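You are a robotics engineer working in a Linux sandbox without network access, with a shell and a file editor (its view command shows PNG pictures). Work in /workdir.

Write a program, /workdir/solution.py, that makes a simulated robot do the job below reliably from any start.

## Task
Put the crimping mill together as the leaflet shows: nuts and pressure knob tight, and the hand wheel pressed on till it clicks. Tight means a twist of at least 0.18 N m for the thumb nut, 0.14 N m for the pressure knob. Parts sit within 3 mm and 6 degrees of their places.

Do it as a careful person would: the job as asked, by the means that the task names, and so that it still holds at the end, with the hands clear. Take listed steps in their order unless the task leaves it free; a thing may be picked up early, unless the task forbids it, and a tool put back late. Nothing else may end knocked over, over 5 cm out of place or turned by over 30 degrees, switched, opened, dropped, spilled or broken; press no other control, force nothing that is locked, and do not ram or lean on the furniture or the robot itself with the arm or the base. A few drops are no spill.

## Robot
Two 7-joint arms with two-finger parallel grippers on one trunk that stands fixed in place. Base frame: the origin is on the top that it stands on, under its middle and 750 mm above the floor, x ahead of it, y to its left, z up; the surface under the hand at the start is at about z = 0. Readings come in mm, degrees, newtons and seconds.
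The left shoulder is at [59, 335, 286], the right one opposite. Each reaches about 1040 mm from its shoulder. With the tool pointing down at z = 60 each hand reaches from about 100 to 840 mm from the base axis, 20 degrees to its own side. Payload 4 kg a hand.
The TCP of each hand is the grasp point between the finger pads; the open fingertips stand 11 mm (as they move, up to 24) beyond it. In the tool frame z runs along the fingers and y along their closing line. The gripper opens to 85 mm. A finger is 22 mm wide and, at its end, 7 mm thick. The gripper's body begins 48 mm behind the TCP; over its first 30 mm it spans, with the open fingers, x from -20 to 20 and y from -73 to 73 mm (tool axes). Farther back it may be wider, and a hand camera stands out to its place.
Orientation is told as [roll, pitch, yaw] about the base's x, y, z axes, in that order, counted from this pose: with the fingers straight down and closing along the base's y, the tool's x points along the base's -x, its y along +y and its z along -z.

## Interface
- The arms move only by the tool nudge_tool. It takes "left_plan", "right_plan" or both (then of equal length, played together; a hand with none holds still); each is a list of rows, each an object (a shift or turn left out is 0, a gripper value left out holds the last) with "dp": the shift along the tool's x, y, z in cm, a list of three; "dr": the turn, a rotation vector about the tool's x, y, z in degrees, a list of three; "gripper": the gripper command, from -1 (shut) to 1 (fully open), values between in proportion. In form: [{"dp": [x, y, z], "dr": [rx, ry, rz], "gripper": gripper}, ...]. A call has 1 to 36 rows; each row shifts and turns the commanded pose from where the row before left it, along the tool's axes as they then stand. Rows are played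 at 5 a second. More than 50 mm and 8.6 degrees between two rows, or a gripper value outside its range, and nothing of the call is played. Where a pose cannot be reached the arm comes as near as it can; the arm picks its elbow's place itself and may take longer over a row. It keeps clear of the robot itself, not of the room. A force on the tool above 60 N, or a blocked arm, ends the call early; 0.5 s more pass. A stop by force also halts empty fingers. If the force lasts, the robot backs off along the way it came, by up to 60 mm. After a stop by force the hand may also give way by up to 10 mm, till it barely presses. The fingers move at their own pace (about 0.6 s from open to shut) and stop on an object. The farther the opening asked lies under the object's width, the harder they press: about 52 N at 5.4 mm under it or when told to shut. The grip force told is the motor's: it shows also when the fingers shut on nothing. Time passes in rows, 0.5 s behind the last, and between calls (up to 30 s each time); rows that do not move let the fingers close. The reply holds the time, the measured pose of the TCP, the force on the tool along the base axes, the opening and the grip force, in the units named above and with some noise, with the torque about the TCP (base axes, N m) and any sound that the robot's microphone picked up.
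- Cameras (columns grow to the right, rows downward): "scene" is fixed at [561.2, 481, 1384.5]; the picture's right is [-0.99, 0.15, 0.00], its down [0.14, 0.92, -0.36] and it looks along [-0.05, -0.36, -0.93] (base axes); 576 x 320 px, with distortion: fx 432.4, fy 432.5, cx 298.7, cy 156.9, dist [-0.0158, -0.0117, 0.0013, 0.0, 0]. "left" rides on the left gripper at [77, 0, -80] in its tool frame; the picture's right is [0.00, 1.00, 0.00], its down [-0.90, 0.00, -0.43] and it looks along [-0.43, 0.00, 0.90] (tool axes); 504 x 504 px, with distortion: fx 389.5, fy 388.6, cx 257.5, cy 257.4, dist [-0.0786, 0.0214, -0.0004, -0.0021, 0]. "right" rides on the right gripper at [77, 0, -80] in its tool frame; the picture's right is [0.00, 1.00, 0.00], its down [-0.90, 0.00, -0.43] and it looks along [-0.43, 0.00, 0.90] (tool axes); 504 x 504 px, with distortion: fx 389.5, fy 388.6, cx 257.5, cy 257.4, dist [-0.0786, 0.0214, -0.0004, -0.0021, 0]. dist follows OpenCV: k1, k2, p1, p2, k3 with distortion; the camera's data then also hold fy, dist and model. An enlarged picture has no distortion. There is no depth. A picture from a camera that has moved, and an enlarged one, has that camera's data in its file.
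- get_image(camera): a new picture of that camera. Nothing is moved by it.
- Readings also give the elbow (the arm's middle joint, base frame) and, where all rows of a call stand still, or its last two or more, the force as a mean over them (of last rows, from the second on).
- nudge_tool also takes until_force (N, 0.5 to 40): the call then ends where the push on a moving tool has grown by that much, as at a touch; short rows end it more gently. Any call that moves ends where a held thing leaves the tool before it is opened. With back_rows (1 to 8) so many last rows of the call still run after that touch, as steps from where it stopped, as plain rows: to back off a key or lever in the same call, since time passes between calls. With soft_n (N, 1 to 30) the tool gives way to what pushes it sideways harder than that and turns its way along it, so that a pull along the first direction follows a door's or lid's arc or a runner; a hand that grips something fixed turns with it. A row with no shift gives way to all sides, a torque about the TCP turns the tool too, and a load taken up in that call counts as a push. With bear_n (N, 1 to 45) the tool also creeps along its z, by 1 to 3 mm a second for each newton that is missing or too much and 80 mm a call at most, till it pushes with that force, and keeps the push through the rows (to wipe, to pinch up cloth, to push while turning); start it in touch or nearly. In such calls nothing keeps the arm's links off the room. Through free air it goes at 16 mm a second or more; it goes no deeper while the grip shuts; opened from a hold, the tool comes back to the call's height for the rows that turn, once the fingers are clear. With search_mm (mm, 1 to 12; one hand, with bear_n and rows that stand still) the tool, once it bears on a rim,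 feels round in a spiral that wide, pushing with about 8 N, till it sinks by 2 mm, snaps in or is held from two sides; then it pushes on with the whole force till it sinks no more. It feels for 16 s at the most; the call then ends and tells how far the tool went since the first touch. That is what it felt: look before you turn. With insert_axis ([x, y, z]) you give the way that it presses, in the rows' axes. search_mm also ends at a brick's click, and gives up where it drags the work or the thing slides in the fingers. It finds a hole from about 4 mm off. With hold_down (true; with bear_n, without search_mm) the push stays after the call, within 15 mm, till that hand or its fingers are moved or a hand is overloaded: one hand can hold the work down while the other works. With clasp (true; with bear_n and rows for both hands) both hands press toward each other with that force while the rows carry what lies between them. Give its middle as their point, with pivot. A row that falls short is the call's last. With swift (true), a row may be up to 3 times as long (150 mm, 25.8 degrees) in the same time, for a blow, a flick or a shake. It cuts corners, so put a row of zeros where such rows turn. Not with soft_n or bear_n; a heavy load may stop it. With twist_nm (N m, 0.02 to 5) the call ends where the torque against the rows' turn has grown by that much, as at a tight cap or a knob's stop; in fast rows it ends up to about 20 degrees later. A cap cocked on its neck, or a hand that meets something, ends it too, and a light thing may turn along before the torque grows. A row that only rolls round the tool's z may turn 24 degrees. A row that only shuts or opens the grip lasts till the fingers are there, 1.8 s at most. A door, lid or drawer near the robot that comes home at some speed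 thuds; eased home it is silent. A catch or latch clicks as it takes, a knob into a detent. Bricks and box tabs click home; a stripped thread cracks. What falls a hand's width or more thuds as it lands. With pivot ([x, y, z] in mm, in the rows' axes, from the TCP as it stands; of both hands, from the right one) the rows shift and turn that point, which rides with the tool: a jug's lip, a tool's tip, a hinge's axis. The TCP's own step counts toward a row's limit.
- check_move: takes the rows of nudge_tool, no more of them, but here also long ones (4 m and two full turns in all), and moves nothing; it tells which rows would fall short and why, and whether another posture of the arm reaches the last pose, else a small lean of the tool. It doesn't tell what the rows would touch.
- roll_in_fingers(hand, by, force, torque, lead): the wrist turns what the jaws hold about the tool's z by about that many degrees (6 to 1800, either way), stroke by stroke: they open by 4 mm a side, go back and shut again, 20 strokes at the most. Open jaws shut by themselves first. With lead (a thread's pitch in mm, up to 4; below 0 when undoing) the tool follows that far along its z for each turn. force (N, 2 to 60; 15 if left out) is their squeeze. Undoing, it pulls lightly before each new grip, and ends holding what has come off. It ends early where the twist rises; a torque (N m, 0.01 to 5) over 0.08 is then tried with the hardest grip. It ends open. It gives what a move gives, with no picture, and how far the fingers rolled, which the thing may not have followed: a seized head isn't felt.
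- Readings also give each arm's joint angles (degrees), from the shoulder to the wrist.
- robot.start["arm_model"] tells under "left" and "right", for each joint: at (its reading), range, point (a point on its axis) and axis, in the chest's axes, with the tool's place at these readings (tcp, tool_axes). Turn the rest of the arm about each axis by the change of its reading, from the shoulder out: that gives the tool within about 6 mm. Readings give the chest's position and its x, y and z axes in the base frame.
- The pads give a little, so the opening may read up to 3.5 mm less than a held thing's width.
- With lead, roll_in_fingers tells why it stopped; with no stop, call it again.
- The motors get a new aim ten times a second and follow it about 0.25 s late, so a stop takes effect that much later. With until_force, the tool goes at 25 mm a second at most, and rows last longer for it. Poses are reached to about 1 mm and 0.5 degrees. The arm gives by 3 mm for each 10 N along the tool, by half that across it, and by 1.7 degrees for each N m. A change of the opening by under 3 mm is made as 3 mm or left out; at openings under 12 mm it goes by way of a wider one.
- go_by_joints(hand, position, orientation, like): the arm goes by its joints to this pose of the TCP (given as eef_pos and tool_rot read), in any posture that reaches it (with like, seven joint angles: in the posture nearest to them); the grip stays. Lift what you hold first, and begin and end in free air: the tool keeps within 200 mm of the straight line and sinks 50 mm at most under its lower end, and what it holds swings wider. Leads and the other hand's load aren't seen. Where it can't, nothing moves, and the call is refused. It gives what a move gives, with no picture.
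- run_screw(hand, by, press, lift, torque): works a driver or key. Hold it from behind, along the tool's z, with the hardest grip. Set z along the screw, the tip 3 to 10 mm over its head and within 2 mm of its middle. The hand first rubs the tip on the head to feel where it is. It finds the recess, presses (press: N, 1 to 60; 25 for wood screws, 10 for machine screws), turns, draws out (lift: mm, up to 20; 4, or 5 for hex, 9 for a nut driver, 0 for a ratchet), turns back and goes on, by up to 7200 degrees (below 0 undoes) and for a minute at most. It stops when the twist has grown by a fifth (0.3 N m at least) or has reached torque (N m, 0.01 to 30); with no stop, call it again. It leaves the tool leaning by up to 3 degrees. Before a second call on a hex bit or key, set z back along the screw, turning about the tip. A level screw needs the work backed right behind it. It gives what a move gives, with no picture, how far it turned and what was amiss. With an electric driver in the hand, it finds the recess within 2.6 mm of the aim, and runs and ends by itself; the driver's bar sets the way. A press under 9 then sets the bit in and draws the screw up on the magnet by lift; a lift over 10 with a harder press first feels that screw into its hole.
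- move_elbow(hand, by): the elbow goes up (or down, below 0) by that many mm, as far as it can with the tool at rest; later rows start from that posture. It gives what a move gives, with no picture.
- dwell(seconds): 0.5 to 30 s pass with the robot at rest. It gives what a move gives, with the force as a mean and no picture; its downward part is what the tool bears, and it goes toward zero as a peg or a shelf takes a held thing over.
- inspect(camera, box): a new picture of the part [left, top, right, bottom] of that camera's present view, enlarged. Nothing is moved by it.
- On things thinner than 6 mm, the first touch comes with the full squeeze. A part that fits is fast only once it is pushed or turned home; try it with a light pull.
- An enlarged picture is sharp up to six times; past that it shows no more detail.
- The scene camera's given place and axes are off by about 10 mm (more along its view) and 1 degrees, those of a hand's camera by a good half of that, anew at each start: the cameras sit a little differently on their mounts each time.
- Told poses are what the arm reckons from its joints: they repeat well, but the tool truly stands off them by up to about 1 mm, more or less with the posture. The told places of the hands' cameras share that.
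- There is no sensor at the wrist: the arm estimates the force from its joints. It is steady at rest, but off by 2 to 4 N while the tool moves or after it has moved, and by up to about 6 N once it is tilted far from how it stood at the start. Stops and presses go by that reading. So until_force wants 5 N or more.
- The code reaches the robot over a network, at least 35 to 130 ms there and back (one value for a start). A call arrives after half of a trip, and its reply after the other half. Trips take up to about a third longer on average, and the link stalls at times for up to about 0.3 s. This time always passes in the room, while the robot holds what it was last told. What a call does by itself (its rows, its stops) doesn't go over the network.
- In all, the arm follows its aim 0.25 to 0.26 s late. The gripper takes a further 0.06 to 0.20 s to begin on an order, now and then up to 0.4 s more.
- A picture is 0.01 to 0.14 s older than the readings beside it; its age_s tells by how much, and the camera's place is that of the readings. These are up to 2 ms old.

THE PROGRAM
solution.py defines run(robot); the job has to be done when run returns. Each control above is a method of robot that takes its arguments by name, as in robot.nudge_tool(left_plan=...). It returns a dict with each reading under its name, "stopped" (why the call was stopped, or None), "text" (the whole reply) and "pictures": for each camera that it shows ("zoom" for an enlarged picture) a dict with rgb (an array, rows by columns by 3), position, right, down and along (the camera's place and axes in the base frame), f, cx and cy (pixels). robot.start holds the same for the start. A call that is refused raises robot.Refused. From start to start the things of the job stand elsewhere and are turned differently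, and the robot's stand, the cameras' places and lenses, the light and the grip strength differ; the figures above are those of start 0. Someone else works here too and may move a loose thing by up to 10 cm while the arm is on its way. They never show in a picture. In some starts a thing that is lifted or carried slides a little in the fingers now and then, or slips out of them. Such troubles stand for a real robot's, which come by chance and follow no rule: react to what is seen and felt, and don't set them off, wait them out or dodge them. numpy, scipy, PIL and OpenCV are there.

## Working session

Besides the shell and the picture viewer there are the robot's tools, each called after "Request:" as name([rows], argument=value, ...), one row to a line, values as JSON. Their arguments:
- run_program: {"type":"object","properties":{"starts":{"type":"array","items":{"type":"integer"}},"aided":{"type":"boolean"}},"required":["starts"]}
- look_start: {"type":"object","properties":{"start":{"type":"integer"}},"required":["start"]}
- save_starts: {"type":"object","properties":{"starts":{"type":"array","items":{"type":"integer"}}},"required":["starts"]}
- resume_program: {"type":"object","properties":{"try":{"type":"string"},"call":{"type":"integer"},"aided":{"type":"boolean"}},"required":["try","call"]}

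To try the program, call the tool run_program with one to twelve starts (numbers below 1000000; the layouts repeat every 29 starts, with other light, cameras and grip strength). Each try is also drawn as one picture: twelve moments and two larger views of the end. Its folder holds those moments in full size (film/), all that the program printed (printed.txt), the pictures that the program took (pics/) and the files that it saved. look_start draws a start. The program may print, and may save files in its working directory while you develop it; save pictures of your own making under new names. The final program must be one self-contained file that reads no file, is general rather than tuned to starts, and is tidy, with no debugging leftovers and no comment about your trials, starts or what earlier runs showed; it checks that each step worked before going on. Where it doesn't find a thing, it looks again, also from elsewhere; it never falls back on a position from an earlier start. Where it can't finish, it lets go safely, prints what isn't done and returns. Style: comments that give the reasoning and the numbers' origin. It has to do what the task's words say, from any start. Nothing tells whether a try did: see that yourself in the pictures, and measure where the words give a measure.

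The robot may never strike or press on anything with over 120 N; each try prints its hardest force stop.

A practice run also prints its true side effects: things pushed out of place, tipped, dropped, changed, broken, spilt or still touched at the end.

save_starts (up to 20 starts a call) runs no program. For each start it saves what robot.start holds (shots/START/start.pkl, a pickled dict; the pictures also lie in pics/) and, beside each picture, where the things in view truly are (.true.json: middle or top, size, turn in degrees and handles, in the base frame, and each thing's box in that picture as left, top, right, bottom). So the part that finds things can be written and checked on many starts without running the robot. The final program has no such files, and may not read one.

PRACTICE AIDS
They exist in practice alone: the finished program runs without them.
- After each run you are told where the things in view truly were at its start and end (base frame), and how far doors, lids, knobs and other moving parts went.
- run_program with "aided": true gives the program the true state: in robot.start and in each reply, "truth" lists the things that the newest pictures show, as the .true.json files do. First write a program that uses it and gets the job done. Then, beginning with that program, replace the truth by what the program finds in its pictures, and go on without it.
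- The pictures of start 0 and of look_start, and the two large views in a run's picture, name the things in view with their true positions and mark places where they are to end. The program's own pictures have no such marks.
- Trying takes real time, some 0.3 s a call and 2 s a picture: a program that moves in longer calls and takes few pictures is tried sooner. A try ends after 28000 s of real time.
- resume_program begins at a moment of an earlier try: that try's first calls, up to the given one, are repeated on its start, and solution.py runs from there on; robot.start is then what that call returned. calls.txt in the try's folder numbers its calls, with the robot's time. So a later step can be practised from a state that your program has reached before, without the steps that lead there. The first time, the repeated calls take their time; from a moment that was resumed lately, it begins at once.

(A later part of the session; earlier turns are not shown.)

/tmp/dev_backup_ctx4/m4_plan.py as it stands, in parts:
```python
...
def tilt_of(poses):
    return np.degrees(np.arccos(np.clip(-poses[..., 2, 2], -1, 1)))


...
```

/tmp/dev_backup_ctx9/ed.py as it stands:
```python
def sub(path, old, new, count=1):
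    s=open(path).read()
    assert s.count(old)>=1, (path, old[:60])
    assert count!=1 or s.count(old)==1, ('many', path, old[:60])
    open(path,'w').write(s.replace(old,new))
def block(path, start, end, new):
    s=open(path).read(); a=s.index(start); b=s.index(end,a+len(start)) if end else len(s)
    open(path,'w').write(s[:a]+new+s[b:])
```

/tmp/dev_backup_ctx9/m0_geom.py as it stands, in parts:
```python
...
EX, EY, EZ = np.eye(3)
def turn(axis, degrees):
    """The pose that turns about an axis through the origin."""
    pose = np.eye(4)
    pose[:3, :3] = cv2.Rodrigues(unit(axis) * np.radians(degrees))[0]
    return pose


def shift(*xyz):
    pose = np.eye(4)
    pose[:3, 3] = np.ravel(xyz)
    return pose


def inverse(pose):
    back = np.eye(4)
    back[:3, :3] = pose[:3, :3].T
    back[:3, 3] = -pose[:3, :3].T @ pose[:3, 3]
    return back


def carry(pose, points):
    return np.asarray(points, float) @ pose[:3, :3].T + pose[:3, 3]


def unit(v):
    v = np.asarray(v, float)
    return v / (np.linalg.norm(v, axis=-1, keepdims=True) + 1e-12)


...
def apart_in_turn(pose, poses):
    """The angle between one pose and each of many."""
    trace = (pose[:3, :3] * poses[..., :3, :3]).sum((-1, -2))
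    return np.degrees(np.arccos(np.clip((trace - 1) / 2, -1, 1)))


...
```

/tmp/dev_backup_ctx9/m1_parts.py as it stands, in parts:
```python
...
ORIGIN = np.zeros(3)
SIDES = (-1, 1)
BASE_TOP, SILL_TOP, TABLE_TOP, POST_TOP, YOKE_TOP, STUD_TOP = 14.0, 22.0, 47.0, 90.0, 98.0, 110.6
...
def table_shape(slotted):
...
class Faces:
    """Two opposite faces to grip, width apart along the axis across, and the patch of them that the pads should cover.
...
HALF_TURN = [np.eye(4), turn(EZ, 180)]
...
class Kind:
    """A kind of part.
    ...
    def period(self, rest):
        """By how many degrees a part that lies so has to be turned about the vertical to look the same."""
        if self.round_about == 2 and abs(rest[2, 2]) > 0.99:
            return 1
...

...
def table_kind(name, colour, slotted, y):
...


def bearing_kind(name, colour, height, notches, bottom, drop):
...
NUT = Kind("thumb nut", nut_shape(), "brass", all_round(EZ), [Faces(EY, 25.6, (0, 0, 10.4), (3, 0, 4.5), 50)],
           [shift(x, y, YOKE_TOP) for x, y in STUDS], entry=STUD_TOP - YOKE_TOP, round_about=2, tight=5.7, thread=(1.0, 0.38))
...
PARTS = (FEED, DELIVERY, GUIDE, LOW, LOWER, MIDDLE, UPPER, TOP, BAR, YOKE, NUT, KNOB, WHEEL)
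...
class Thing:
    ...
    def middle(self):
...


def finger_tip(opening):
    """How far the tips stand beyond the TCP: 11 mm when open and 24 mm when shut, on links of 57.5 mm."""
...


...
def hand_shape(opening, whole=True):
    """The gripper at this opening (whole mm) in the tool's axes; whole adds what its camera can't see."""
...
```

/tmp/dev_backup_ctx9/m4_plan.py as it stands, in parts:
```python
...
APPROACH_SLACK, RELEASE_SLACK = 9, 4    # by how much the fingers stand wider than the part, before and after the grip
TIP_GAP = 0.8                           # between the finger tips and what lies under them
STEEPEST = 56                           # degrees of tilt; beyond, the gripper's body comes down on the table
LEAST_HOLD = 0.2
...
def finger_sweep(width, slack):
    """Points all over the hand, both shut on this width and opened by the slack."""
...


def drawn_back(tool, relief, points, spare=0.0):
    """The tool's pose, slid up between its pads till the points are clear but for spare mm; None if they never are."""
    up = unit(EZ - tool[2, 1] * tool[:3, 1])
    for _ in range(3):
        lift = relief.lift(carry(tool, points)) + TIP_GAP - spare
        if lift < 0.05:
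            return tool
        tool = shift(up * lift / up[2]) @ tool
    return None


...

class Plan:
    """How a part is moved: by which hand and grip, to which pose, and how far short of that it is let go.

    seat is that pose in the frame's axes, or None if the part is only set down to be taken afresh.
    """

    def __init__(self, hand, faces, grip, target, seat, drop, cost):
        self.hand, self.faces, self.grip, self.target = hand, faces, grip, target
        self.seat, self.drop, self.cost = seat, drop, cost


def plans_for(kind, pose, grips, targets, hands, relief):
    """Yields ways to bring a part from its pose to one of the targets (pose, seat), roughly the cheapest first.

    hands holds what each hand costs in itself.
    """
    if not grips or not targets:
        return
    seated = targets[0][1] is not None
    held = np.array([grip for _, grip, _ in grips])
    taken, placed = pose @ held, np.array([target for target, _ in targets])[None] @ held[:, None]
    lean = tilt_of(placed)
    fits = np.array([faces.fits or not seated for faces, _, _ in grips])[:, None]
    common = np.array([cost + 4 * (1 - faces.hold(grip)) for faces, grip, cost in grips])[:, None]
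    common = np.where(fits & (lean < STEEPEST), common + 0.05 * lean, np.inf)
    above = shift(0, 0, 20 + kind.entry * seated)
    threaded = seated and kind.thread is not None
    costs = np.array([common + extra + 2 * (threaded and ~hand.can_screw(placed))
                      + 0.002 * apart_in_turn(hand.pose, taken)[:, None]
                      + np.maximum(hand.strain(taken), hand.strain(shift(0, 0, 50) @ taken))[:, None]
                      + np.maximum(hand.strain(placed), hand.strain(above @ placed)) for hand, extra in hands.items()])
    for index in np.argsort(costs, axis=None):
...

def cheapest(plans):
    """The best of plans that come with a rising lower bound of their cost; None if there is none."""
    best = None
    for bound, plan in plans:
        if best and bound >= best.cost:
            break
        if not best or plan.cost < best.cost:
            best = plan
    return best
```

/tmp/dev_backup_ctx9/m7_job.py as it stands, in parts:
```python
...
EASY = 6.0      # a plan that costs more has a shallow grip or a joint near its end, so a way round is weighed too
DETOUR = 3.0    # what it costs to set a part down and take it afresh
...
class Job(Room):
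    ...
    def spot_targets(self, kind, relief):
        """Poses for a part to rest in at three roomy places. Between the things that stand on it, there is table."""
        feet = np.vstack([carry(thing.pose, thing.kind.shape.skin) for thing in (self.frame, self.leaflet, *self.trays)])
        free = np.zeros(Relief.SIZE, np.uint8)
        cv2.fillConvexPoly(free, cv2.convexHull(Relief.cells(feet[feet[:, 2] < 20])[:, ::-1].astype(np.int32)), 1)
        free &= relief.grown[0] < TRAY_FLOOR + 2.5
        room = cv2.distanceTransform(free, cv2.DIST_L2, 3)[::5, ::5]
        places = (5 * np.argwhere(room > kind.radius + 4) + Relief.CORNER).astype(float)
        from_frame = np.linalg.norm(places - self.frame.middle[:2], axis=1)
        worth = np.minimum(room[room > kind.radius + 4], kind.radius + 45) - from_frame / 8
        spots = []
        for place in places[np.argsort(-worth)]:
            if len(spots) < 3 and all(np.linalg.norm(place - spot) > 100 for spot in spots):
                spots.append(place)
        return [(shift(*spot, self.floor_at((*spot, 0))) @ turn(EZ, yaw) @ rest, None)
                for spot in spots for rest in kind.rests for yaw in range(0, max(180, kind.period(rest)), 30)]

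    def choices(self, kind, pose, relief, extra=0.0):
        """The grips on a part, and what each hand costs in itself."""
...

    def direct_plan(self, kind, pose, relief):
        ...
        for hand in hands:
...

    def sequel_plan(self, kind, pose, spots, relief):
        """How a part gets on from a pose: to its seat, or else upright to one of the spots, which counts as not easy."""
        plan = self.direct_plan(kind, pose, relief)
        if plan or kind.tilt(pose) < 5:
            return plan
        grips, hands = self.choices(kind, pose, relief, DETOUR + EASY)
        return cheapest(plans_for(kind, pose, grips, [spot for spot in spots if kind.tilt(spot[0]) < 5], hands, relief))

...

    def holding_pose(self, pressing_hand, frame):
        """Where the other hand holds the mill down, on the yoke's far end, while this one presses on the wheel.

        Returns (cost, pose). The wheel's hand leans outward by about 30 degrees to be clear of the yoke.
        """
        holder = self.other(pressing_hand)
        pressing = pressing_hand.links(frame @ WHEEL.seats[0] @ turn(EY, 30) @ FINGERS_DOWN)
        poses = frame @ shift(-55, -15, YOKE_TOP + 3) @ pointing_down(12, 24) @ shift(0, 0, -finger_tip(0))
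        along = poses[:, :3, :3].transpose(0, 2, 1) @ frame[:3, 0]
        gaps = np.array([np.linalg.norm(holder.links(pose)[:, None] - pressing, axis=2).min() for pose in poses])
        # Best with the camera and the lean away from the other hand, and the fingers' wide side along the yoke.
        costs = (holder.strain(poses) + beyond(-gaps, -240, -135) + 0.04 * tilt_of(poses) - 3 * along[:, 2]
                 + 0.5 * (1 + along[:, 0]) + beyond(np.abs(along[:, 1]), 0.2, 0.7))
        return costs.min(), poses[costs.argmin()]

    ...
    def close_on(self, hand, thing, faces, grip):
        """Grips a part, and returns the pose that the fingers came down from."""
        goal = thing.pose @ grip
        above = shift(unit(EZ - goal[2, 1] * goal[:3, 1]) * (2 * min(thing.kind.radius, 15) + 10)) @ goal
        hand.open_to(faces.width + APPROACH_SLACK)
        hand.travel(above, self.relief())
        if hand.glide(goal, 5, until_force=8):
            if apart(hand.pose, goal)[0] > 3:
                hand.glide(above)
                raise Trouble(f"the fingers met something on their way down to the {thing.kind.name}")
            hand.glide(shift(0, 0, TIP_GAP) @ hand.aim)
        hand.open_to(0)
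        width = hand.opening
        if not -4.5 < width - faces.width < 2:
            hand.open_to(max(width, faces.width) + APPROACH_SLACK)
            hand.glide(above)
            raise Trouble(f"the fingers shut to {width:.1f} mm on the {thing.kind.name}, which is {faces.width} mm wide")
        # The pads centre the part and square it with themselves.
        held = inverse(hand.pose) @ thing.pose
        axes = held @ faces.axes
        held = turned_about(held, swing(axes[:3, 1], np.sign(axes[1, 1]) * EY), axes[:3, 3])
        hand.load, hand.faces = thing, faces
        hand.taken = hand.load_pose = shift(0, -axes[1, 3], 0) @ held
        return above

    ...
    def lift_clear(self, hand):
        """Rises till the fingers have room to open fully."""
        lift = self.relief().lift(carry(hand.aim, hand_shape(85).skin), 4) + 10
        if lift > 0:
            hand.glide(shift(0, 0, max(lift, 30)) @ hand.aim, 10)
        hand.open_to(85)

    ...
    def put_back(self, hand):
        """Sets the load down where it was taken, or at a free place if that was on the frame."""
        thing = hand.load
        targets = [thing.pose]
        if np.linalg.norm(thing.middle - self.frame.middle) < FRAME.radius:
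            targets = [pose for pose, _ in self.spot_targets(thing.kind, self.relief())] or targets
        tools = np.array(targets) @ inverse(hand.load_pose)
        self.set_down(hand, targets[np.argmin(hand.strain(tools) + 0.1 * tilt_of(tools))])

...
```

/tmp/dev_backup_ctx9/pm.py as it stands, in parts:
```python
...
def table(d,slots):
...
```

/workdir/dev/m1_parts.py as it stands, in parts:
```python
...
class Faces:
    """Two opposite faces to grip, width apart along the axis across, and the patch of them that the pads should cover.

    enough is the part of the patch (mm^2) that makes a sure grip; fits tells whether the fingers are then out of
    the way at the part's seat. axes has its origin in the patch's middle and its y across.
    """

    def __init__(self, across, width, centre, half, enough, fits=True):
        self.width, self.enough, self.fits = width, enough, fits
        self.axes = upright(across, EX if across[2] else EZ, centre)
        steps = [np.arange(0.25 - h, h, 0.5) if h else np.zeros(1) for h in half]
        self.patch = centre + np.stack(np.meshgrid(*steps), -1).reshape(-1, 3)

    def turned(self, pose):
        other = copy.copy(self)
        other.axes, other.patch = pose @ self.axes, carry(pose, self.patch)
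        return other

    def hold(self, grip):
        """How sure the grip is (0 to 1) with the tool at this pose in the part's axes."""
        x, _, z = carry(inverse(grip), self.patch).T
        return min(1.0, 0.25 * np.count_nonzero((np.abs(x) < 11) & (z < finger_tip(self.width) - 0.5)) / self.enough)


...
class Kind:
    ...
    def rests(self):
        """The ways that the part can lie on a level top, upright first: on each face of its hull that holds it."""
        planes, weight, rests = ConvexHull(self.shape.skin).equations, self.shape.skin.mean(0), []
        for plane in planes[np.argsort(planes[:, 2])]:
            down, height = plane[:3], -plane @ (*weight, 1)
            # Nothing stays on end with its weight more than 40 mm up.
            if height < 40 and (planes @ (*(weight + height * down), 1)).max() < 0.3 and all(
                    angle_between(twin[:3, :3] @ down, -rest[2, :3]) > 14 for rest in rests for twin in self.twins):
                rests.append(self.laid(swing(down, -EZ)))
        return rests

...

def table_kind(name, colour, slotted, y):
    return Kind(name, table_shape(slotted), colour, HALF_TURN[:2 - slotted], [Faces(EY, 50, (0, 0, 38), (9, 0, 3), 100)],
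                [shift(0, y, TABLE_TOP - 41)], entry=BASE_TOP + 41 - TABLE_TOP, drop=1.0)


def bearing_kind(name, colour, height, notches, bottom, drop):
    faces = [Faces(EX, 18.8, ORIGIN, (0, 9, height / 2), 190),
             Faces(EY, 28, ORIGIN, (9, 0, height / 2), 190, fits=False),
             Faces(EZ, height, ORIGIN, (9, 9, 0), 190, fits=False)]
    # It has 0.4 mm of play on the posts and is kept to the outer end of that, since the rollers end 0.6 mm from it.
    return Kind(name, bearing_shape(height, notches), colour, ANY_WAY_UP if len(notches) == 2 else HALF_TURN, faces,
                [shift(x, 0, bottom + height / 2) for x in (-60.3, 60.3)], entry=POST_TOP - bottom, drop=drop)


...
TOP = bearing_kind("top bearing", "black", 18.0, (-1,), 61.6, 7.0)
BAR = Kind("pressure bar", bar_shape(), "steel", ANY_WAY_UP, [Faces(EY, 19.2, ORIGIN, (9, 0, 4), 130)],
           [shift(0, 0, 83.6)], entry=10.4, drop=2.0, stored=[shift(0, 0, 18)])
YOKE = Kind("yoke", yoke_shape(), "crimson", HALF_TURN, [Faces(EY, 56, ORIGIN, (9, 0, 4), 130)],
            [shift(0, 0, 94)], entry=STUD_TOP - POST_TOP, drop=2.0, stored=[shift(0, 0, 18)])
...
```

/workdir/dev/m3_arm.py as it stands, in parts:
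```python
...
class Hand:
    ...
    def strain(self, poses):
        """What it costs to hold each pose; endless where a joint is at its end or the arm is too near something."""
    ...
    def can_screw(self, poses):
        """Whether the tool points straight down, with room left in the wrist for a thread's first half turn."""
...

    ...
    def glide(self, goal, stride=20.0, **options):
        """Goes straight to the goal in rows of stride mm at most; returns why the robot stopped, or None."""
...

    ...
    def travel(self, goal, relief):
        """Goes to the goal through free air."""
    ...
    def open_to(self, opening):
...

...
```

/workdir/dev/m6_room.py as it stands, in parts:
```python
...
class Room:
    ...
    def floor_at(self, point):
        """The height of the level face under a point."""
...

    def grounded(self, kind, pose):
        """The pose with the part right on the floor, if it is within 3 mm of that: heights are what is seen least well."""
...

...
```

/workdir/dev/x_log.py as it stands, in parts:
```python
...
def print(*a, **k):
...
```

```bash
cd /workdir/dev; cat dv.py; cat x_log.py; cat t3.py; cat ed.py; cat x_res.py x_run.py
```

```text
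import pickle,sys,glob,time
import numpy as np, cv2
from sheet import sheet
np.set_printoptions(precision=2,suppress=True,linewidth=170)
def load(*names):
    for n in names:
        exec(compile(open(f'/workdir/dev/{n}.py').read(),n+'.py','exec'),globals())
def cam_of(p):
    C=np.eye(4); M=np.array([p['right'],p['down'],p['along']]).T
    U,_,V=np.linalg.svd(M); C[:3,:3]=U@V; C[:3,3]=p['position']; return C
def overlay(view,items,scale=1,others=()):
    im=cv2.resize(view.rgb,None,fx=scale,fy=scale,interpolation=cv2.INTER_CUBIC) if scale!=1 else view.rgb.copy()
    im=np.ascontiguousarray(im)
    for k,(sh,T) in enumerate(items):
        pts,_=view.edges_of(sh,T,others)
        for u in view.project(carry(T,pts)):
            u=(u+.5)*scale-.5
            cv2.circle(im,(int(round(u[0]*16)),int(round(u[1]*16))),14,[(0,255,0),(0,80,255),(255,255,0),(255,0,255)][k%4],-1,cv2.LINE_AA,4)
    return im
import json
def zv(f):
    j=json.load(open(f[:-4]+'.json')); rgb=np.ascontiguousarray(cv2.imread(f)[:,:,::-1])
    told=upright(j['down'],j['along'],j['position'])
    return View(rgb,j['f'],(j['cx'],j['cy']),told,[(hand_shape(85,False),told@inverse(NOMINAL_MOUNT))])
def sv(S,k):
    d=S['views'][k]
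    return View(cv2.imdecode(d['rgb'],1),d['f'],d['c'],d['camera'],[(hand_shape(85,False),d['told']@inverse(NOMINAL_MOUNT))] if k!='scene' else [])
load(*[f[:-3] for f in sorted(glob.glob('m[0-8]_*.py'))])
def run_state(run, call=None):
    fs=sorted(glob.glob(f'/workdir/runs/{run}/state_*.pkl'),key=lambda f:int(f.split('_')[-1][:-4]))
    return pickle.load(open(fs[0] if call is None else f'/workdir/runs/{run}/state_{call}.pkl','rb'))
def run_view(run, call, mount=None, opening=85):
    f=glob.glob(f'/workdir/runs/{run}/pics/{call:03d}_zoom.png')[0]; v=zv(f); v.told=v.camera.copy(); v.tool=v.told@inverse(NOMINAL_MOUNT)
    v.blockers=[(hand_shape(round(opening),False),v.tool)]
    if mount is not None: v.camera=v.told@mount
    return v
def pano(run, first, mount):
    h=Hand.__new__(Hand); h.lens={'rgb':np.zeros((504,504,3)),'f':389.5}; it=iter(range(first,first+4))
    h.picture=lambda box: run_view(run,next(it),mount)
    return h.panorama()
KINDS = {k.name: k for k in (*PARTS, FRAME, ROLLER_TRAY, YOKE_TRAY, BARE_TRAY, LEAFLET)}
def job_from(run, call):
    st=run_state(run,call)
    class R: pass
    r=R(); r.start=dict(st["readings"], pictures={s: h[2] for s, h in zip(("left", "right"), st["hands"])})
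    job=Job(r)
    def th(n,p,s,d,l=False):
        t=Thing(KINDS[n],p); t.seat,t.set_down,t.lost=s,d,l; return t
    job.frame, job.leaflet = th(*st["frame"]), th(*st["leaflet"])
    job.trays, job.parts = [th(*t) for t in st["trays"]], [th(*t) for t in st["parts"]]
    for h,(m,o,_) in zip(job.hands,st["hands"]): h.mount,h.offset=m,o; h.aim=h.pose; h.leaflet=job.leaflet.pose
    return job
def place(h,P):
    h.link.readings[f'{h.side}_eef_pos']=P[:3,3]-h.offset; h.link.readings[f'{h.side}_tool_rot']=Rotation.from_matrix((P@inverse(FINGERS_DOWN))[:3,:3]).as_euler('xyz',degrees=True); h.aim=h.pose
def told(p,r):
    P=shift(p); P[:3,:3]=Rotation.from_euler('xyz',r,degrees=True).as_matrix(); return P@FINGERS_DOWN
def pics_before(run, call):
    """numbers of the zoom pictures, in the order taken, with my call numbers"""
    zs=sorted(int(f.split('/')[-1].split('_')[0]) for f in glob.glob(f'/workdir/runs/{run}/pics/*_zoom.png'))
    calls=[int(l.split()[0]) for l in open(f'/workdir/runs/{run}/calls.txt') if 'inspect' in l]
    return dict(zip(calls,zs))
def graded(view,shape,pose,others=(),scale=2,crop=None):
    pts,n=view.edges_of(shape,pose,others); px=view.project(carry(pose,pts)); pl,st=view.steps_across(px,n,3)
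    al=max(1.2,.2*view.scale_at(pose[:3,3])); ag=(np.sqrt(np.clip((st-FAINT)/(PLAIN-FAINT),0,1))*(np.abs(pl)<al)).max(1)
    im=cv2.resize(view.rgb,None,fx=scale,fy=scale,interpolation=cv2.INTER_CUBIC)
    for u,a in zip(px,ag):
        u=(u+.5)*scale-.5; cv2.circle(im,(int(u[0]*16),int(u[1]*16)),20,(0,255,0) if a>.5 else (255,0,0),-1,cv2.LINE_AA,4)
    return im


# ---- development only: logging, overlays, state
import pickle, time, os, traceback, glob
np.set_printoptions(precision=2, suppress=True, linewidth=200)
_LOG = open("log.txt", "w")
_N = {"call": 0, "pic": 0, "t0": time.time()}
_print = print
def log(*a, **k):
    _print(*a, file=_LOG, **k); _LOG.flush()
def print(*a, **k):
    log("!!", *a, **k); _print(f"[{_N['call']}]", *(str(x)[:170] for x in a), **k)
_call = Link.call
def _logged(self, control, **a):
    t = time.time()
    r = _call(self, control, **a)
    _N["call"] += 1
    if control not in ("inspect", "get_image"):
        side = a.get("hand") or ("left" if "left_plan" in a else "right")
        rows = a.get(side + "_plan", [])
        opts = {k: v for k, v in a.items() if not k.endswith("_plan") and k != "hand"}
        extra = [l[:150] for l in r["text"].split("\n") if not l.startswith(("left_", "right_", "chest", "time_s", "left joints", "right joints", "stops so far"))]
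        if any("leant" in l or "limit" in l or "heard" in l or "blocked" in l for l in extra): log(f"   NOTE #{_N['call']} {side} F={r.get(side+'_wrist_force')}", extra)
        log(f"      #{_N['call']} t={r.get('time_s')} real={time.time()-t:.1f} {control[:6]} {side[0]} n={len(rows)} {opts or ''} p={r.get(side+'_eef_pos')} r={r.get(side+'_tool_rot')} F={r.get(side+'_wrist_force')} M={r.get(side+'_moment')} w={r.get(side+'_width')} g={r.get(side+'_grip_force')} {extra or ''}" + (f" j={[round(v) for v in r[side+'_joint angles']]}" if len(rows) > 9 else ""))
    return r
Link.call = _logged
def snap(tag, views, items, others=()):
    ims = []
    for v in views[-4:]:
        im = np.ascontiguousarray(v.rgb.copy())
        for shape, pose in items:
            if pose is not None:
                for u in v.project(carry(pose, v.edges_of(shape, pose, [o for o in others if o[0] is not shape])[0])):
                    cv2.circle(im, (int(u[0] * 16), int(u[1] * 16)), 12, (0, 255, 0), -1, cv2.LINE_AA, 4)
        ims.append(im)
    h = max(i.shape[0] for i in ims)
    cv2.imwrite(f"s{_N['call']:04d}_{tag.replace(' ', '')}.jpg", np.hstack([np.pad(i, ((0, h - i.shape[0]), (0, 0), (0, 0))) for i in ims])[:, :, ::-1], [1, 82])
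_FITS = []
_fit = fit_edges
def fit_edges(*a, **k):
    f = _fit(*a, **k); _FITS.append(f); del _FITS[:-60]
    return f
def spy(owner, name, after, before=None):
    inner = owner[name] if isinstance(owner, dict) else getattr(owner, name)
    def outer(*a, **k):
        memo = before(*a, **k) if before else None
        r = inner(*a, **k)
        after(r, memo, *a, **k)
        return r
    owner.__setitem__(name, outer) if isinstance(owner, dict) else setattr(owner, name, outer)
def fresh(value=None):
    _FITS.clear(); return value
def _read(r, memo, views, kind, place, floor, others, known=()):
    if r[1] is not None:
        log(f"   read {kind.name} merit {r[0]:.2f} at {carry(r[1], kind.middle).round(1)} tilt {kind.tilt(r[1]):.0f}" + (f" moved {twist_of(inverse(known[0]) @ r[1])}" if known else ""))
    if known: snap("exam" + kind.name, views, [(kind.shape, r[1])], others)
spy(globals(), "read_part", _read)
spy(globals(), "leaflet_in", lambda r, m, views: (log("   leaflet", None if r is None else twist_of(r)), snap("leaf", views, [(LEAFLET.shape, r)])))
spy(globals(), "recognise", lambda r, m, views, kind, *a, **k: log(f"   recognise {kind.name} {r.support:.2f} {r.pose[:3, 3]}") if len(a[0]) == 1 else None)
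spy(Job, "find_leaflet", lambda r, m, job, hand: log("   leaflet fit", twist_of(job.leaflet.pose), max(f.support for f in _FITS[-7:])))
spy(Job, "calibrate", lambda r, m, job, hand, *a: log("   mount", hand.side, twist_of(hand.mount), "frame", twist_of(job.frame.pose)))
spy(Job, "list_contents", lambda r, m, job, tray, views: snap("tray", views, [(t.kind.shape, t.pose) for t in job.standing()]))
spy(Job, "turn_down", lambda r, m, job, hand, seat: log("   turned", r, twist_of(inverse(job.frame.pose @ seat) @ hand.pose @ hand.load_pose)))
spy(Job, "seek", lambda r, m, job, kind: log("   sought", kind.name))
spy(Job, "choose_front", lambda r, m, job: log("   front", heading(job.frame.pose[:3, 0])))
def _sf(r, before, job, views):
    f = max(_FITS[::-1], key=lambda f: (f.pose is job.frame.pose, f.support))
    log(f"   frame {r} sup {f.support:.2f} n {f.count} moved {twist_of(inverse(before) @ f.pose)}")
    if f.support < 0.65: snap("frame", views, [(FRAME.shape, f.pose)], job.around(job.frame))
spy(Job, "sight_frame", _sf, lambda job, views: fresh(job.frame.pose))
def _sl(r, before, job, hand):
    log(f"   load firm {_FITS[0].support:.2f} n {_FITS[0].count} slid {max(f.support for f in _FITS[1:]):.2f} {'SLID' if r[2] else ''} moved {twist_of(r[1].pose @ inverse(before))}")
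    snap("load", r[0], [(hand.load.kind.shape, r[0][0].tool @ r[1].pose)])
spy(Job, "match_load", _sl, lambda job, hand: fresh(hand.load_pose))
_merit = merit
def merit(fit, kind, views, others, whole=True):
    m = _merit(fit, kind, views, others, whole)
    if not whole: _SEAT.append((round(float(m), 2), fit.count, round(float(fit.pose[2, 3]), 1))); _SEAT_VIEWS[:] = [views, others]
    return m
_SEAT, _SEAT_VIEWS = [], []
_ss = Job.sight_seat
def sight_seat(job, hand, thing, seat, allowed=SEATED):
    _SEAT.clear()
    try: return _ss(job, hand, thing, seat, allowed)
    finally:
        log(f"   seat {thing.kind.name} off {twist_of(inverse(job.frame.pose @ seat) @ thing.pose)} {len(_SEAT)} {sorted(_SEAT[-int((thing.kind.entry+4)/3+1):], reverse=True)[:3]}")
        if _SEAT: snap("seat" + thing.kind.name, _SEAT_VIEWS[0], [(thing.kind.shape, thing.pose)], _SEAT_VIEWS[1])
Job.sight_seat = sight_seat
spy(Job, "examine", lambda p, m, job, t, old: log(f"   plan {t.kind.name} {'PARK ' + str(p.target[:3, 3]) if p.seat is None else ''} {p.hand.side} cost {p.cost:.1f} drop {p.drop:.1f} tilt {tilt_of(t.pose @ p.grip):.0f} lean {tilt_of(p.target @ p.grip):.0f} hold {p.faces.hold(p.grip):.2f}"))
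spy(Job, "insert", lambda r, m, job, hand, seat: log("   inserted", twist_of(inverse(job.frame.pose @ seat) @ hand.pose @ hand.load_pose)))
KINDS = {k.name: k for k in (*PARTS, FRAME, ROLLER_TRAY, YOKE_TRAY, BARE_TRAY, LEAFLET)}
def save_state(job, kind):
    th = lambda t: (t.kind.name, t.pose, t.seat, t.set_down, t.lost)
    st = dict(frame=th(job.frame), leaflet=th(job.leaflet), trays=[th(t) for t in job.trays], parts=[th(t) for t in job.parts],
              hands=[(h.mount, h.offset, dict(h.lens, rgb=np.zeros(h.lens["rgb"].shape, bool))) for h in job.hands], arm_model=job.link.readings["arm_model"], readings={k: v for k, v in job.link.readings.items() if k != "pictures"})
    pickle.dump(st, open(f"state_{_N['call']}.pkl", "wb"))
    log(f"== {kind.name} at call {_N['call']} t {job.link.readings['time_s']} real {time.time()-_N['t0']:.0f} cpu {time.process_time():.0f}")
spy(Job, "fit", lambda *a: None, save_state)
def load_state(robot, path):
    st = pickle.load(open(path, "rb"))
    _N["call"] = int(path.split("_")[-1][:-4])
    class R:
        def __getattr__(s, n): return getattr(robot, n)
    r = R(); r.start = dict(st["readings"], pictures={s: h[2] for s, h in zip(("left", "right"), st["hands"])})
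    job = Job(r)
    def th(n, p, s, d, l=False):
        t = Thing(KINDS[n], p); t.seat, t.set_down, t.lost = s, d, l; return t
    job.frame, job.leaflet = th(*st["frame"]), th(*st["leaflet"])
    job.trays, job.parts = [th(*t) for t in st["trays"]], [th(*t) for t in st["parts"]]
    for h, (m, o, _) in zip(job.hands, st["hands"]): h.mount, h.offset = m, o; h.aim = h.pose; h.leaflet = job.leaflet.pose
    return job
def guarded(job, steps):
    for step in steps:
        try: step()
        except Trouble as trouble: print("Stopped:", trouble)
        except Exception:
            log(traceback.format_exc()); _print(traceback.format_exc()[-500:])
    print("missing", [kind.name for kind in PARTS for _ in job.free_seats(kind)], job.link.readings["time_s"], round(time.time() - _N["t0"]))
def go_on(job, kinds=PARTS):
    for kind in kinds:
        while job.free_seats(kind): job.persist(job.fit, kind)
# offline: plan the whole job on the detections
from dv import *
import pickle
K={k.name:k for k in PARTS}
class R: pass
def make(n):
    S=pickle.load(open(f'../runs/026_start{n}/survey.pkl','rb')); r=R(); r.start=pickle.load(open(f'../shots/{n}/start.pkl','rb'))
    job=Job(r); job.frame=Thing(FRAME,S['frame'])
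    tr,pa,le=pickle.load(open(f'/tmp/det{n}.pkl','rb'))
    job.parts=[Thing(KINDS[k],P) for k,P in pa]; job.trays=[Thing(KINDS[k],P) for k,P in tr]; job.leaflet=Thing(LEAFLET,le)
    for h in job.hands: h.leaflet=le
    return job
def place(h,P):
    h.link.readings[f'{h.side}_eef_pos']=P[:3,3]; h.link.readings[f'{h.side}_tool_rot']=Rotation.from_matrix((P@inverse(FINGERS_DOWN))[:3,:3]).as_euler('xyz',degrees=True)
if __name__=='__main__':
  for n in map(int,sys.argv[1:]):
    print('== layout',n); job=make(n); t0=time.time()
    for h in job.hands: place(h,h.rest)
    if job.loose(WHEEL): job.choose_front()
    le,job.leaflet=job.leaflet,None; h=job.hand_for(job.frame.middle); P,c=job.viewpoints(h,job.frame.middle,(400,)); job.leaflet=le; print('   high viewpoints',int(((P@NOMINAL_MOUNT)[:,2,2]<-0.65).sum()))
    print('   frame',job.frame.pose[:2,3],'heading %.0f'%heading(job.frame.pose[:3,0]),[round(job.holding_pose(h,job.frame.pose)[0],1) for h in job.hands],'%.0fs'%(time.time()-t0))
    line=[]
    for k in PARTS:
        for seat in k.seats:
            for step in range(4):
                L=job.loose(k)
                if not L:
                    t=Thing(k,None); t.seat=job.free_seats(k)[0]; job.parts.append(t); job.move_frame(job.frame.pose); line.append(k.name[:5]+' ?'); break
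                t,p=min(((t,job.plan(t)) for t in L),key=lambda e:e[1].cost if e[1] else 99)
                if not p:
                    line.append(f'{k.name[:5]} NONE tilt {k.tilt(t.pose):.0f} at {t.middle.round()}'); t.seat=job.free_seats(k)[0]; job.move_frame(job.frame.pose); break
                line.append(f"{k.name[:5]}{'' if p.seat is not None else ' PARK'} {p.hand.side[0]}{p.cost:.1f}"+(f"[{k.tilt(t.pose):.0f}: {tilt_of(t.pose@p.grip):.0f}>{tilt_of(p.target@p.grip):.0f} h{p.faces.hold(p.grip):.1f}]" if p.cost>3 else ''))
                place(p.hand,shift(0,0,40)@p.target@p.grip); place(job.other(p.hand),job.other(p.hand).rest)
                if p.seat is None: t.pose=p.target; t.set_down=True
                else: t.seat=p.seat; job.move_frame(job.frame.pose); break
    print('  ','; '.join(line),'%.0fs'%(time.time()-t0),flush=True)
def sub(path, old, new, count=1):
    s=open(path).read()
    assert s.count(old)>=1, (path, old[:60])
    assert count!=1 or s.count(old)==1, ('many', path, old[:60])
    open(path,'w').write(s.replace(old,new))
def block(path, start, end, new):
    s=open(path).read(); a=s.index(start); b=s.index(end,a+len(start)) if end else len(s)
    open(path,'w').write(s[:a]+new+s[b:])
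def run(robot):
    job = load_state(robot, "/workdir/runs/027_start3/state_494.pkl")
    guarded(job, (lambda: go_on(job), job.withdraw))
def run(robot):
    job = Job(robot)
    guarded(job, (job.assemble, job.withdraw))
```

```bash
cd /workdir/dev; export OMP_NUM_THREADS=1; cp -r /workdir/dev /tmp/dev_backup_ctx10 2>/dev/null; ls /tmp/det*.pkl; (time python3 t3.py 0 1 2 13) 2>&1 | cut -c1-900; grep -h "w=[0-9]\.[0-9] " ../runs/029_start59/log.txt | sed 's/.* w=\([0-9.]*\) g=\([0-9.]*\).*/\1 \2/' | sort | uniq -c | head -20; grep -h "w=[0-9]\.[0-9] " ../runs/029_start58/log.txt | sed 's/.* w=\([0-9.]*\) g=.*/\1/' | sort | uniq -c | head -20
```

```text
/tmp/det0.pkl
/tmp/det1.pkl
/tmp/det10.pkl
/tmp/det13.pkl
/tmp/det15.pkl
/tmp/det19.pkl
/tmp/det2.pkl
/tmp/det21.pkl
/tmp/det24.pkl
/tmp/det26.pkl
== layout 0
   high viewpoints 166
   frame [433.47 -97.15] heading -22 [np.float64(1.5), np.float64(-0.1)] 1s
   feed  r1.6; deliv r0.8; paper r2.6; paper r6.5[0: 35>35 h0.6]; low b r0.9; low b r0.9; lower r1.0; middl r1.5; middl r3.0[0: 15>15 h1.0]; upper r0.6; top b r1.3; top b r1.5; press r0.5; yoke r0.5; thumb r1.6; thumb l5.7[0: 35>35 h1.0]; press l5.1[5: 30>25 h1.0]; hand  r4.6[1: 22>15 h0.8] 8s
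== layout 1
   high viewpoints 145
   frame [445.17 -22.89] heading 99 [np.float64(-0.2), np.float64(3.5)] 1s
   feed  l0.9; deliv l0.4; paper r0.7; paper r6.9[67: 47>20 h0.4]; low b r1.1; low b r2.1; lower r1.2; middl r0.7; middl r0.5; upper r1.3; top b r1.2; top b r1.6; press l0.8; yoke l1.1; thumb l0.5; thumb l3.9[0: 15>15 h1.0]; press l0.9; hand  l2.0 8s
== layout 2
   high viewpoints 132
   frame [476.52 -14.  ] heading -160 [np.float64(0.1), np.float64(-0.2)] 1s
   feed  r1.7; deliv r0.8; paper r0.6; paper PARK r23.6[90: 15>15 h0.4]; paper PARK r11.4[90: 40>50 h0.3]; paper r0.3; low b r0.9; low b r1.2; lower r1.1; middl r0.5; middl r1.3; upper r0.9; top b r1.0; top b r2.4; press r0.6; yoke r0.6; thumb r1.3; thumb r3.4[7: 7>0 h1.0]; press r4.3[0: 0>0 h1.0]; hand  r3.3[0: 18>31 h1.0] 20s
== layout 13
   high viewpoints 105
   frame [530.14  -2.16] heading 5 [np.float64(0.2), np.float64(2.5)] 1s
   feed  l0.8; deliv l0.8; paper r0.8; paper PARK l22.0[90: 0>0 h0.6]; paper PARK l10.1[90: 55>35 h0.3]; paper l0.3; low b r1.1; low b r0.7; lower r1.0; middl r0.5; middl r0.8; upper r0.8; top b r1.4; top b r2.8; press l0.7; yoke l0.7; thumb l0.8; thumb l1.6; press l0.6; hand  l2.6 20s

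real	0m57.588s
user	0m55.428s
sys	0m0.597s
      1 0.0 40.4
      1 0.0
     13 6.0
     14 8.0
```

```bash
cd /workdir/dev; cat > /tmp/e1.py <<'EOF'
from ed import *
p='m1_parts.py'
sub(p,'''    enough is the part of the patch (mm^2) that makes a sure grip; fits tells whether the fingers are then out of
    the way at the part's seat. axes has its origin in the patch's middle and its y across.
    """

    def __init__(self, across, width, centre, half, enough, fits=True):
        self.width, self.enough, self.fits = width, enough, fits
''','''    enough is the part of the patch (mm^2) that makes a sure grip; fits tells whether the fingers are then out of
    the way at the part's seat. The tips reach bite mm past the patch where there is room, since a thin plate would
    soon slide out. axes has its origin in the patch's middle and its y across.
    """

    def __init__(self, across, width, centre, half, enough, fits=True, bite=2.5):
        self.width, self.enough, self.fits, self.bite = width, enough, fits, bite
''')
sub(p,'''            # Nothing stays on end with its weight more than 40 mm up.
            if height < 40 and''','''            # A table stays on end, with its weight 46 mm up; the longer parts don't.
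            if height < 50 and''')
block(p,'def table_kind(','def bearing_kind(','''def table_kind(name, colour, slotted, y):
    # It is seated by its plate's edges. To turn it over, a leg is taken by its edges or sides, or the plate is pinched.
    faces = [Faces(EY, 50, (0, 0, 38), (9, 0, 3), 100, bite=8.0)]
    for side in SIDES:
        faces += [Faces(EY, 34, (36 * side, 0, 14), (2, 0, 10), 100, fits=False, bite=6.0),
                  Faces(EX, 4, (36 * side, 0, 15), (0, 9, 9), 400, fits=False),
                  Faces(EZ, 6, (0, 15 * side, 38), (9, 9, 0), 300, fits=False)]
    return Kind(name, table_shape(slotted), colour, HALF_TURN[:2 - slotted], faces, [shift(0, y, TABLE_TOP - 41)],
                entry=BASE_TOP + 41 - TABLE_TOP, drop=1.0)


''')
sub(p,'[Faces(EY, 19.2, ORIGIN, (9, 0, 4), 130)]','[Faces(EY, 19.2, ORIGIN, (9, 0, 4), 130, bite=5.0)]')
sub(p,'[Faces(EY, 56, ORIGIN, (9, 0, 4), 130)]','[Faces(EY, 56, ORIGIN, (9, 0, 4), 130, bite=6.0)]')

p='m4_plan.py'
block(p,'def drawn_back(','class Plan:','''def rising(tool):
    """The way up between the pads, along which the fingers come to a part and leave it."""
    return unit(EZ - tool[2, 1] * tool[:3, 1])


def raised(tool, height):
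    return shift(rising(tool) * height / rising(tool)[2]) @ tool


def drawn_back(tool, relief, points, spare=0.0):
    """The tool's pose, raised till the points are clear but for spare mm; None if they never are."""
    for _ in range(3):
        lift = relief.lift(carry(tool, points)) + TIP_GAP - spare
        if lift < 0.05:
            return tool
        tool = raised(tool, lift)
    return None


def fouls(kind, pose, grip, opening):
    """Whether the opened hand, on its way to or from this grip, would meet the very part that lies at this pose."""
    points, up = carry(grip, hand_shape(round(opening), False).skin), rising(pose @ grip) @ pose[:3, :3]
    near = np.linalg.norm(np.cross(points - kind.middle, up), axis=1) < kind.radius + 1
    return bool((kind.shape.entry(1e5 * up, points[near], 0.5) < 1).any())


def cramped(tool, relief, points):
    """A cost for what stands within 2 and 4 mm beside the hand, since places are known to about that."""
    return sum(np.clip(0.3 * relief.lift(carry(tool, points), room), 0, 1.5) for room in (2, 4))


def grips_on(kind, pose, relief):
    """All grips on a part that lies at this pose: (faces, the tool's pose in the part's axes, cost)."""
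    grips = []
    for faces in kind.faces:
        if abs((pose @ faces.axes)[2, 1]) > 0.65:
            continue
        points = finger_sweep(faces.width, APPROACH_SLACK)
        for angle, flip in itertools.product(range(0, 360, 5), (0, 180)):
            central = faces.axes @ turn(EY, angle) @ turn(EZ, flip)
            tilt = tilt_of(pose @ central)
            if tilt > STEEPEST:
                continue
            reach = carry(inverse(central), faces.patch)[:, 2].max() + faces.bite
            deepest = pose @ central @ shift(0, 0, reach - finger_tip(faces.width))
            # A finger is wider than a small part, so beside a rim it may have room only off the part's middle.
            for aside in (0, -5, 5) if kind.round_about is None else (0,):
                tool = drawn_back(shift(aside * np.cross(rising(deepest), deepest[:3, 1])) @ deepest, relief, points)
                grip = None if tool is None else inverse(pose) @ tool
                if tool is None or faces.hold(grip) < LEAST_HOLD or fouls(kind, pose, grip, faces.width + APPROACH_SLACK):
                    continue
                squeeze = cramped(tool, relief, points)
                grips.append((faces, grip, 0.03 * tilt + 0.1 * abs(aside) + squeeze))
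                if not aside and not squeeze and faces.hold(grip) > 0.6:
                    break
    return grips


''')
block(p,'''    common = np.array([cost + 4''','''def cheapest(''','''    pairs = np.argwhere(fits & (lean < STEEPEST))
    placed, lean, by_grip = placed[tuple(pairs.T)], lean[tuple(pairs.T)], pairs[:, 0]
    used, by_used = np.unique(by_grip, return_inverse=True)
    common = np.array([grips[g][2] + 4 * (1 - grips[g][0].hold(held[g])) for g in used])[by_used] + 0.05 * lean
    taken, above = pose @ held[used], shift(0, 0, 20 + kind.entry * seated)
    threaded = seated and kind.thread is not None
    costs = np.array([common + extra + 2 * (threaded and ~hand.can_screw(placed))
                      + (0.002 * apart_in_turn(hand.pose, taken)
                         + np.maximum(hand.strain(taken), hand.strain(shift(0, 0, 50) @ taken)))[by_used]
                      + np.maximum(hand.strain(placed), hand.strain(above @ placed)) for hand, extra in hands.items()])
    for h, pair in zip(*np.unravel_index(np.argsort(costs, axis=None), costs.shape)):
        if not np.isfinite(costs[h, pair]):
            return
        (faces, grip, _), (target, seat) = grips[pairs[pair, 0]], targets[pairs[pair, 1]]
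        points, allowed = finger_sweep(faces.width, RELEASE_SLACK), kind.drop * seated
        tool = drawn_back(target @ grip, relief, points, allowed)
        if tool is None:
            continue
        shallower = inverse(target) @ tool
        hold = faces.hold(shallower)
        if (hold < LEAST_HOLD or relief.lift(carry(pose @ shallower, finger_sweep(faces.width, APPROACH_SLACK))) > 0
                or fouls(kind, target, shallower, faces.width + RELEASE_SLACK)):
            continue
        drop = float(np.clip(relief.lift(carry(tool, points)) + TIP_GAP, 0, allowed))
        more = 4 * (faces.hold(grip) - hold) + 0.03 * drop + (0 if seated else cramped(tool, relief, points))
        yield costs[h, pair], Plan(list(hands)[h], faces, shallower, target, seat, drop, costs[h, pair] + more)


''')
sub(p,'''    taken, placed = pose @ held, np.array([target for target, _ in targets])[None] @ held[:, None]
''','''    placed = np.array([target for target, _ in targets])[None] @ held[:, None]
''')

p='m7_job.py'
block(p,'    def sequel_plan(','    def holding_pose(','''    def sequel_cost(self, kind, pose, spots, relief):
        """What it costs to get a part on from a pose: to its seat, or else nearer to upright, which counts as not easy."""
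        plan = self.direct_plan(kind, pose, relief)
        if plan:
            return plan.cost
        grips, hands = self.choices(kind, pose, relief, DETOUR + EASY)
        for rest in kind.rests:
            if kind.tilt(rest) < kind.tilt(pose) - 20:
                plan = cheapest(plans_for(kind, pose, grips, spots[rest.tobytes()], hands, relief))
                if plan:
                    return plan.cost + kind.tilt(rest) / 10
        return None

    def plan(self, thing):
        """How to bring a part to its seat, or else to a place from where that is easier; None if there is no way."""
        kind, pose, relief = thing.kind, self.grounded(thing.kind, thing.pose), self.relief(thing)
        best = self.direct_plan(kind, pose, relief)
        # What could roll away or topple is set down only if nothing else will do.
        if best and (best.cost < EASY + 4 * thing.set_down or kind.round_about is not None and kind is not NUT):
            return best
        spots, (grips, hands) = self.spot_targets(kind, relief), self.choices(kind, pose, relief, DETOUR)
        ways = []
        for alike in spots:
            plans = filter(None, (cheapest(plans_for(kind, pose, grips, [spot], hands, relief)) for spot in alike))
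            ways += sorted(plans, key=lambda plan: plan.cost)[:12]
        for plan in sorted(ways, key=lambda plan: plan.cost + kind.tilt(plan.target) / 30):
            if best and plan.cost + kind.tilt(plan.target) / 30 > best.cost:
                break
            sequel = self.sequel_cost(kind, plan.target, spots, relief)
            # With no way on from there, the part must at least come nearer to upright, or once lie more freely.
            if sequel is not None or kind.tilt(plan.target) < kind.tilt(pose) + (-20 if thing.set_down else 20):
                plan.cost += 30 + kind.tilt(plan.target) / 10 if sequel is None else sequel
                best = plan if not best or plan.cost < best.cost else best
        return best

''')
sub(p,'''        for rest in kind.rests:
            if kind.tilt(rest) < kind.tilt(pose) - 20:
                plan = cheapest(plans_for(kind, pose, grips, spots[rest.tobytes()], hands, relief))
                if plan:
                    return plan.cost + kind.tilt(rest) / 10
        return None
''','''        for rest, alike in zip(kind.rests, spots):
            plan = kind.tilt(rest) < kind.tilt(pose) - 20 and cheapest(plans_for(kind, pose, grips, alike, hands, relief))
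            if plan:
                return plan.cost + kind.tilt(rest) / 10
        return None
''')
sub(p,'''        """Poses for a part to rest in at three roomy places. Between the things that stand on it, there is table."""
''','''        """For each way that a part can rest, its poses at three roomy places.

        These are sought between the things that stand on the table, since there it is sure to be.
        """
''')
sub(p,'''        return [(shift(*spot, self.floor_at((*spot, 0))) @ turn(EZ, yaw) @ rest, None)
                for spot in spots for rest in kind.rests for yaw in range(0, max(180, kind.period(rest)), 30)]
''','''        return [[(shift(*spot, self.floor_at((*spot, 0))) @ turn(EZ, yaw) @ rest, None)
                 for spot in spots for yaw in range(0, max(180, kind.period(rest)), 30)] for rest in kind.rests]
''')
sub(p,'''            targets = [pose for pose, _ in self.spot_targets(thing.kind, self.relief())] or targets
''','''            targets = [pose for alike in self.spot_targets(thing.kind, self.relief()) for pose, _ in alike] or targets
''')
sub(p,'''        goal = thing.pose @ grip
        above = shift(unit(EZ - goal[2, 1] * goal[:3, 1]) * (2 * min(thing.kind.radius, 15) + 10)) @ goal
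        hand.open_to(faces.width + APPROACH_SLACK)
        hand.travel(above, self.relief())
''','''        goal, relief = thing.pose @ grip, self.relief()
        above = raised(goal, max(40, relief.lift(carry(goal, finger_sweep(faces.width, APPROACH_SLACK)), 4) + 10))
        hand.open_to(faces.width + APPROACH_SLACK)
        hand.travel(above, relief)
''')
sub(p,'''            hand.glide(shift(0, 0, max(lift, 30)) @ hand.aim, 10)
''','''            hand.glide(raised(hand.aim, max(lift, 30)) if tilt_of(hand.aim) < 70 else shift(0, 0, lift) @ hand.aim, 10)
''')
EOF
python3 /tmp/e1.py; export OMP_NUM_THREADS=1; python3 - <<'EOF'
from dv import *
for k in PARTS: print(k.name, [(round(k.tilt(r)), round(carry(r,k.shape.skin)[:,2].max())) for r in k.rests])
EOF
(time python3 t3.py 0 1 2 13) 2>&1 | cut -c1-900
```

```text
feed table [(0, 41), (77, 50), (77, 50), (180, 41)]
delivery table [(0, 41), (77, 50), (180, 41)]
paper guide [(0, 20), (90, 8), (90, 38), (180, 20)]
low bearing [(0, 12), (90, 28), (90, 19), (180, 12)]
lower roller [(8, 29)]
middle bearing [(0, 27), (90, 28), (90, 19)]
upper roller [(8, 29)]
top bearing [(0, 18), (90, 28), (90, 19), (180, 18)]
pressure bar [(0, 8), (90, 28)]
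yoke [(0, 8), (90, 56), (180, 8)]
thumb nut [(0, 14), (44, 24), (90, 25), (180, 14)]
pressure knob [(0, 34), (59, 35), (90, 33), (180, 34)]
hand wheel [(7, 45), (64, 31), (90, 28), (39, 43), (24, 47)]
== layout 0
   high viewpoints 166
   frame [433.47 -97.15] heading -22 [np.float64(1.5), np.float64(-0.1)] 1s
   feed  r1.6; deliv r0.8; paper r2.6; paper r6.5[0: 35>35 h0.6]; low b r0.9; low b r0.9; lower r1.0; middl r1.5; middl r3.0[0: 15>15 h1.0]; upper r0.6; top b r1.3; top b r1.5; press r0.5; yoke r0.5; thumb r1.6; thumb l5.7[0: 35>35 h1.0]; press l5.1[5: 30>25 h1.0]; hand  r4.6[1: 22>15 h0.8] 8s
== layout 1
   high viewpoints 145
   frame [445.17 -22.89] heading 99 [np.float64(-0.2), np.float64(3.5)] 1s
   feed  l0.9; deliv l0.4; paper r0.7; paper r6.9[67: 47>20 h0.4]; low b r1.1; low b r2.1; lower r1.2; middl r0.7; middl r0.5; upper r1.3; top b r1.2; top b r1.6; press l0.8; yoke l1.1; thumb l0.5; thumb l3.9[0: 15>15 h1.0]; press l0.9; hand  l2.0 8s
== layout 2
   high viewpoints 132
   frame [476.52 -14.  ] heading -160 [np.float64(0.1), np.float64(-0.2)] 1s
   feed  r1.7; deliv r0.8; paper r0.6; paper PARK r23.6[90: 15>15 h0.4]; paper PARK r11.4[90: 40>50 h0.3]; paper r0.3; low b r0.9; low b r1.2; lower r1.1; middl r0.5; middl r1.3; upper r0.9; top b r1.0; top b r2.4; press r0.6; yoke r0.6; thumb r1.3; thumb r3.4[7: 7>0 h1.0]; press r4.3[0: 0>0 h1.0]; hand  r3.3[0: 18>31 h1.0] 20s
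== layout 13
   high viewpoints 105
   frame [530.14  -2.16] heading 5 [np.float64(0.2), np.float64(2.5)] 1s
   feed  l0.8; deliv l0.8; paper r0.8; paper PARK l22.0[90: 0>0 h0.6]; paper PARK l10.1[90: 55>35 h0.3]; paper l0.3; low b r1.1; low b r0.7; lower r1.0; middl r0.5; middl r0.8; upper r0.8; top b r1.4; top b r2.8; press l0.7; yoke l0.7; thumb l0.8; thumb l1.6; press l0.6; hand  l2.6 21s

real	0m57.338s
user	0m55.631s
sys	0m0.493sTraceback (most recent call last):
  File "/tmp/e1.py", line 1, in <module>
    from ed import *
ModuleNotFoundError: No module named 'ed'
```

```bash
cd /workdir/dev; export OMP_NUM_THREADS=1 PYTHONPATH=/workdir/dev; python3 /tmp/e1.py && python3 - <<'EOF'
from dv import *
for k in PARTS: print(k.name, [(round(k.tilt(r)), round(carry(r,k.shape.skin)[:,2].max())) for r in k.rests])
EOF
(time python3 t3.py 0 1 2 13) 2>&1 | cut -c1-900
```

```text
Traceback (most recent call last):
  File "/workdir/dev/t3.py", line 2, in <module>
    from dv import *
  File "/workdir/dev/dv.py", line 2, in <module>
    import numpy as np, cv2
ModuleNotFoundError: No module named 'cv2'

real	0m0.123s
user	0m0.086s
sys	0m0.012sTraceback (most recent call last):
  File "<stdin>", line 1, in <module>
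  File "/workdir/dev/dv.py", line 2, in <module>
    import numpy as np, cv2
ModuleNotFoundError: No module named 'cv2'
```

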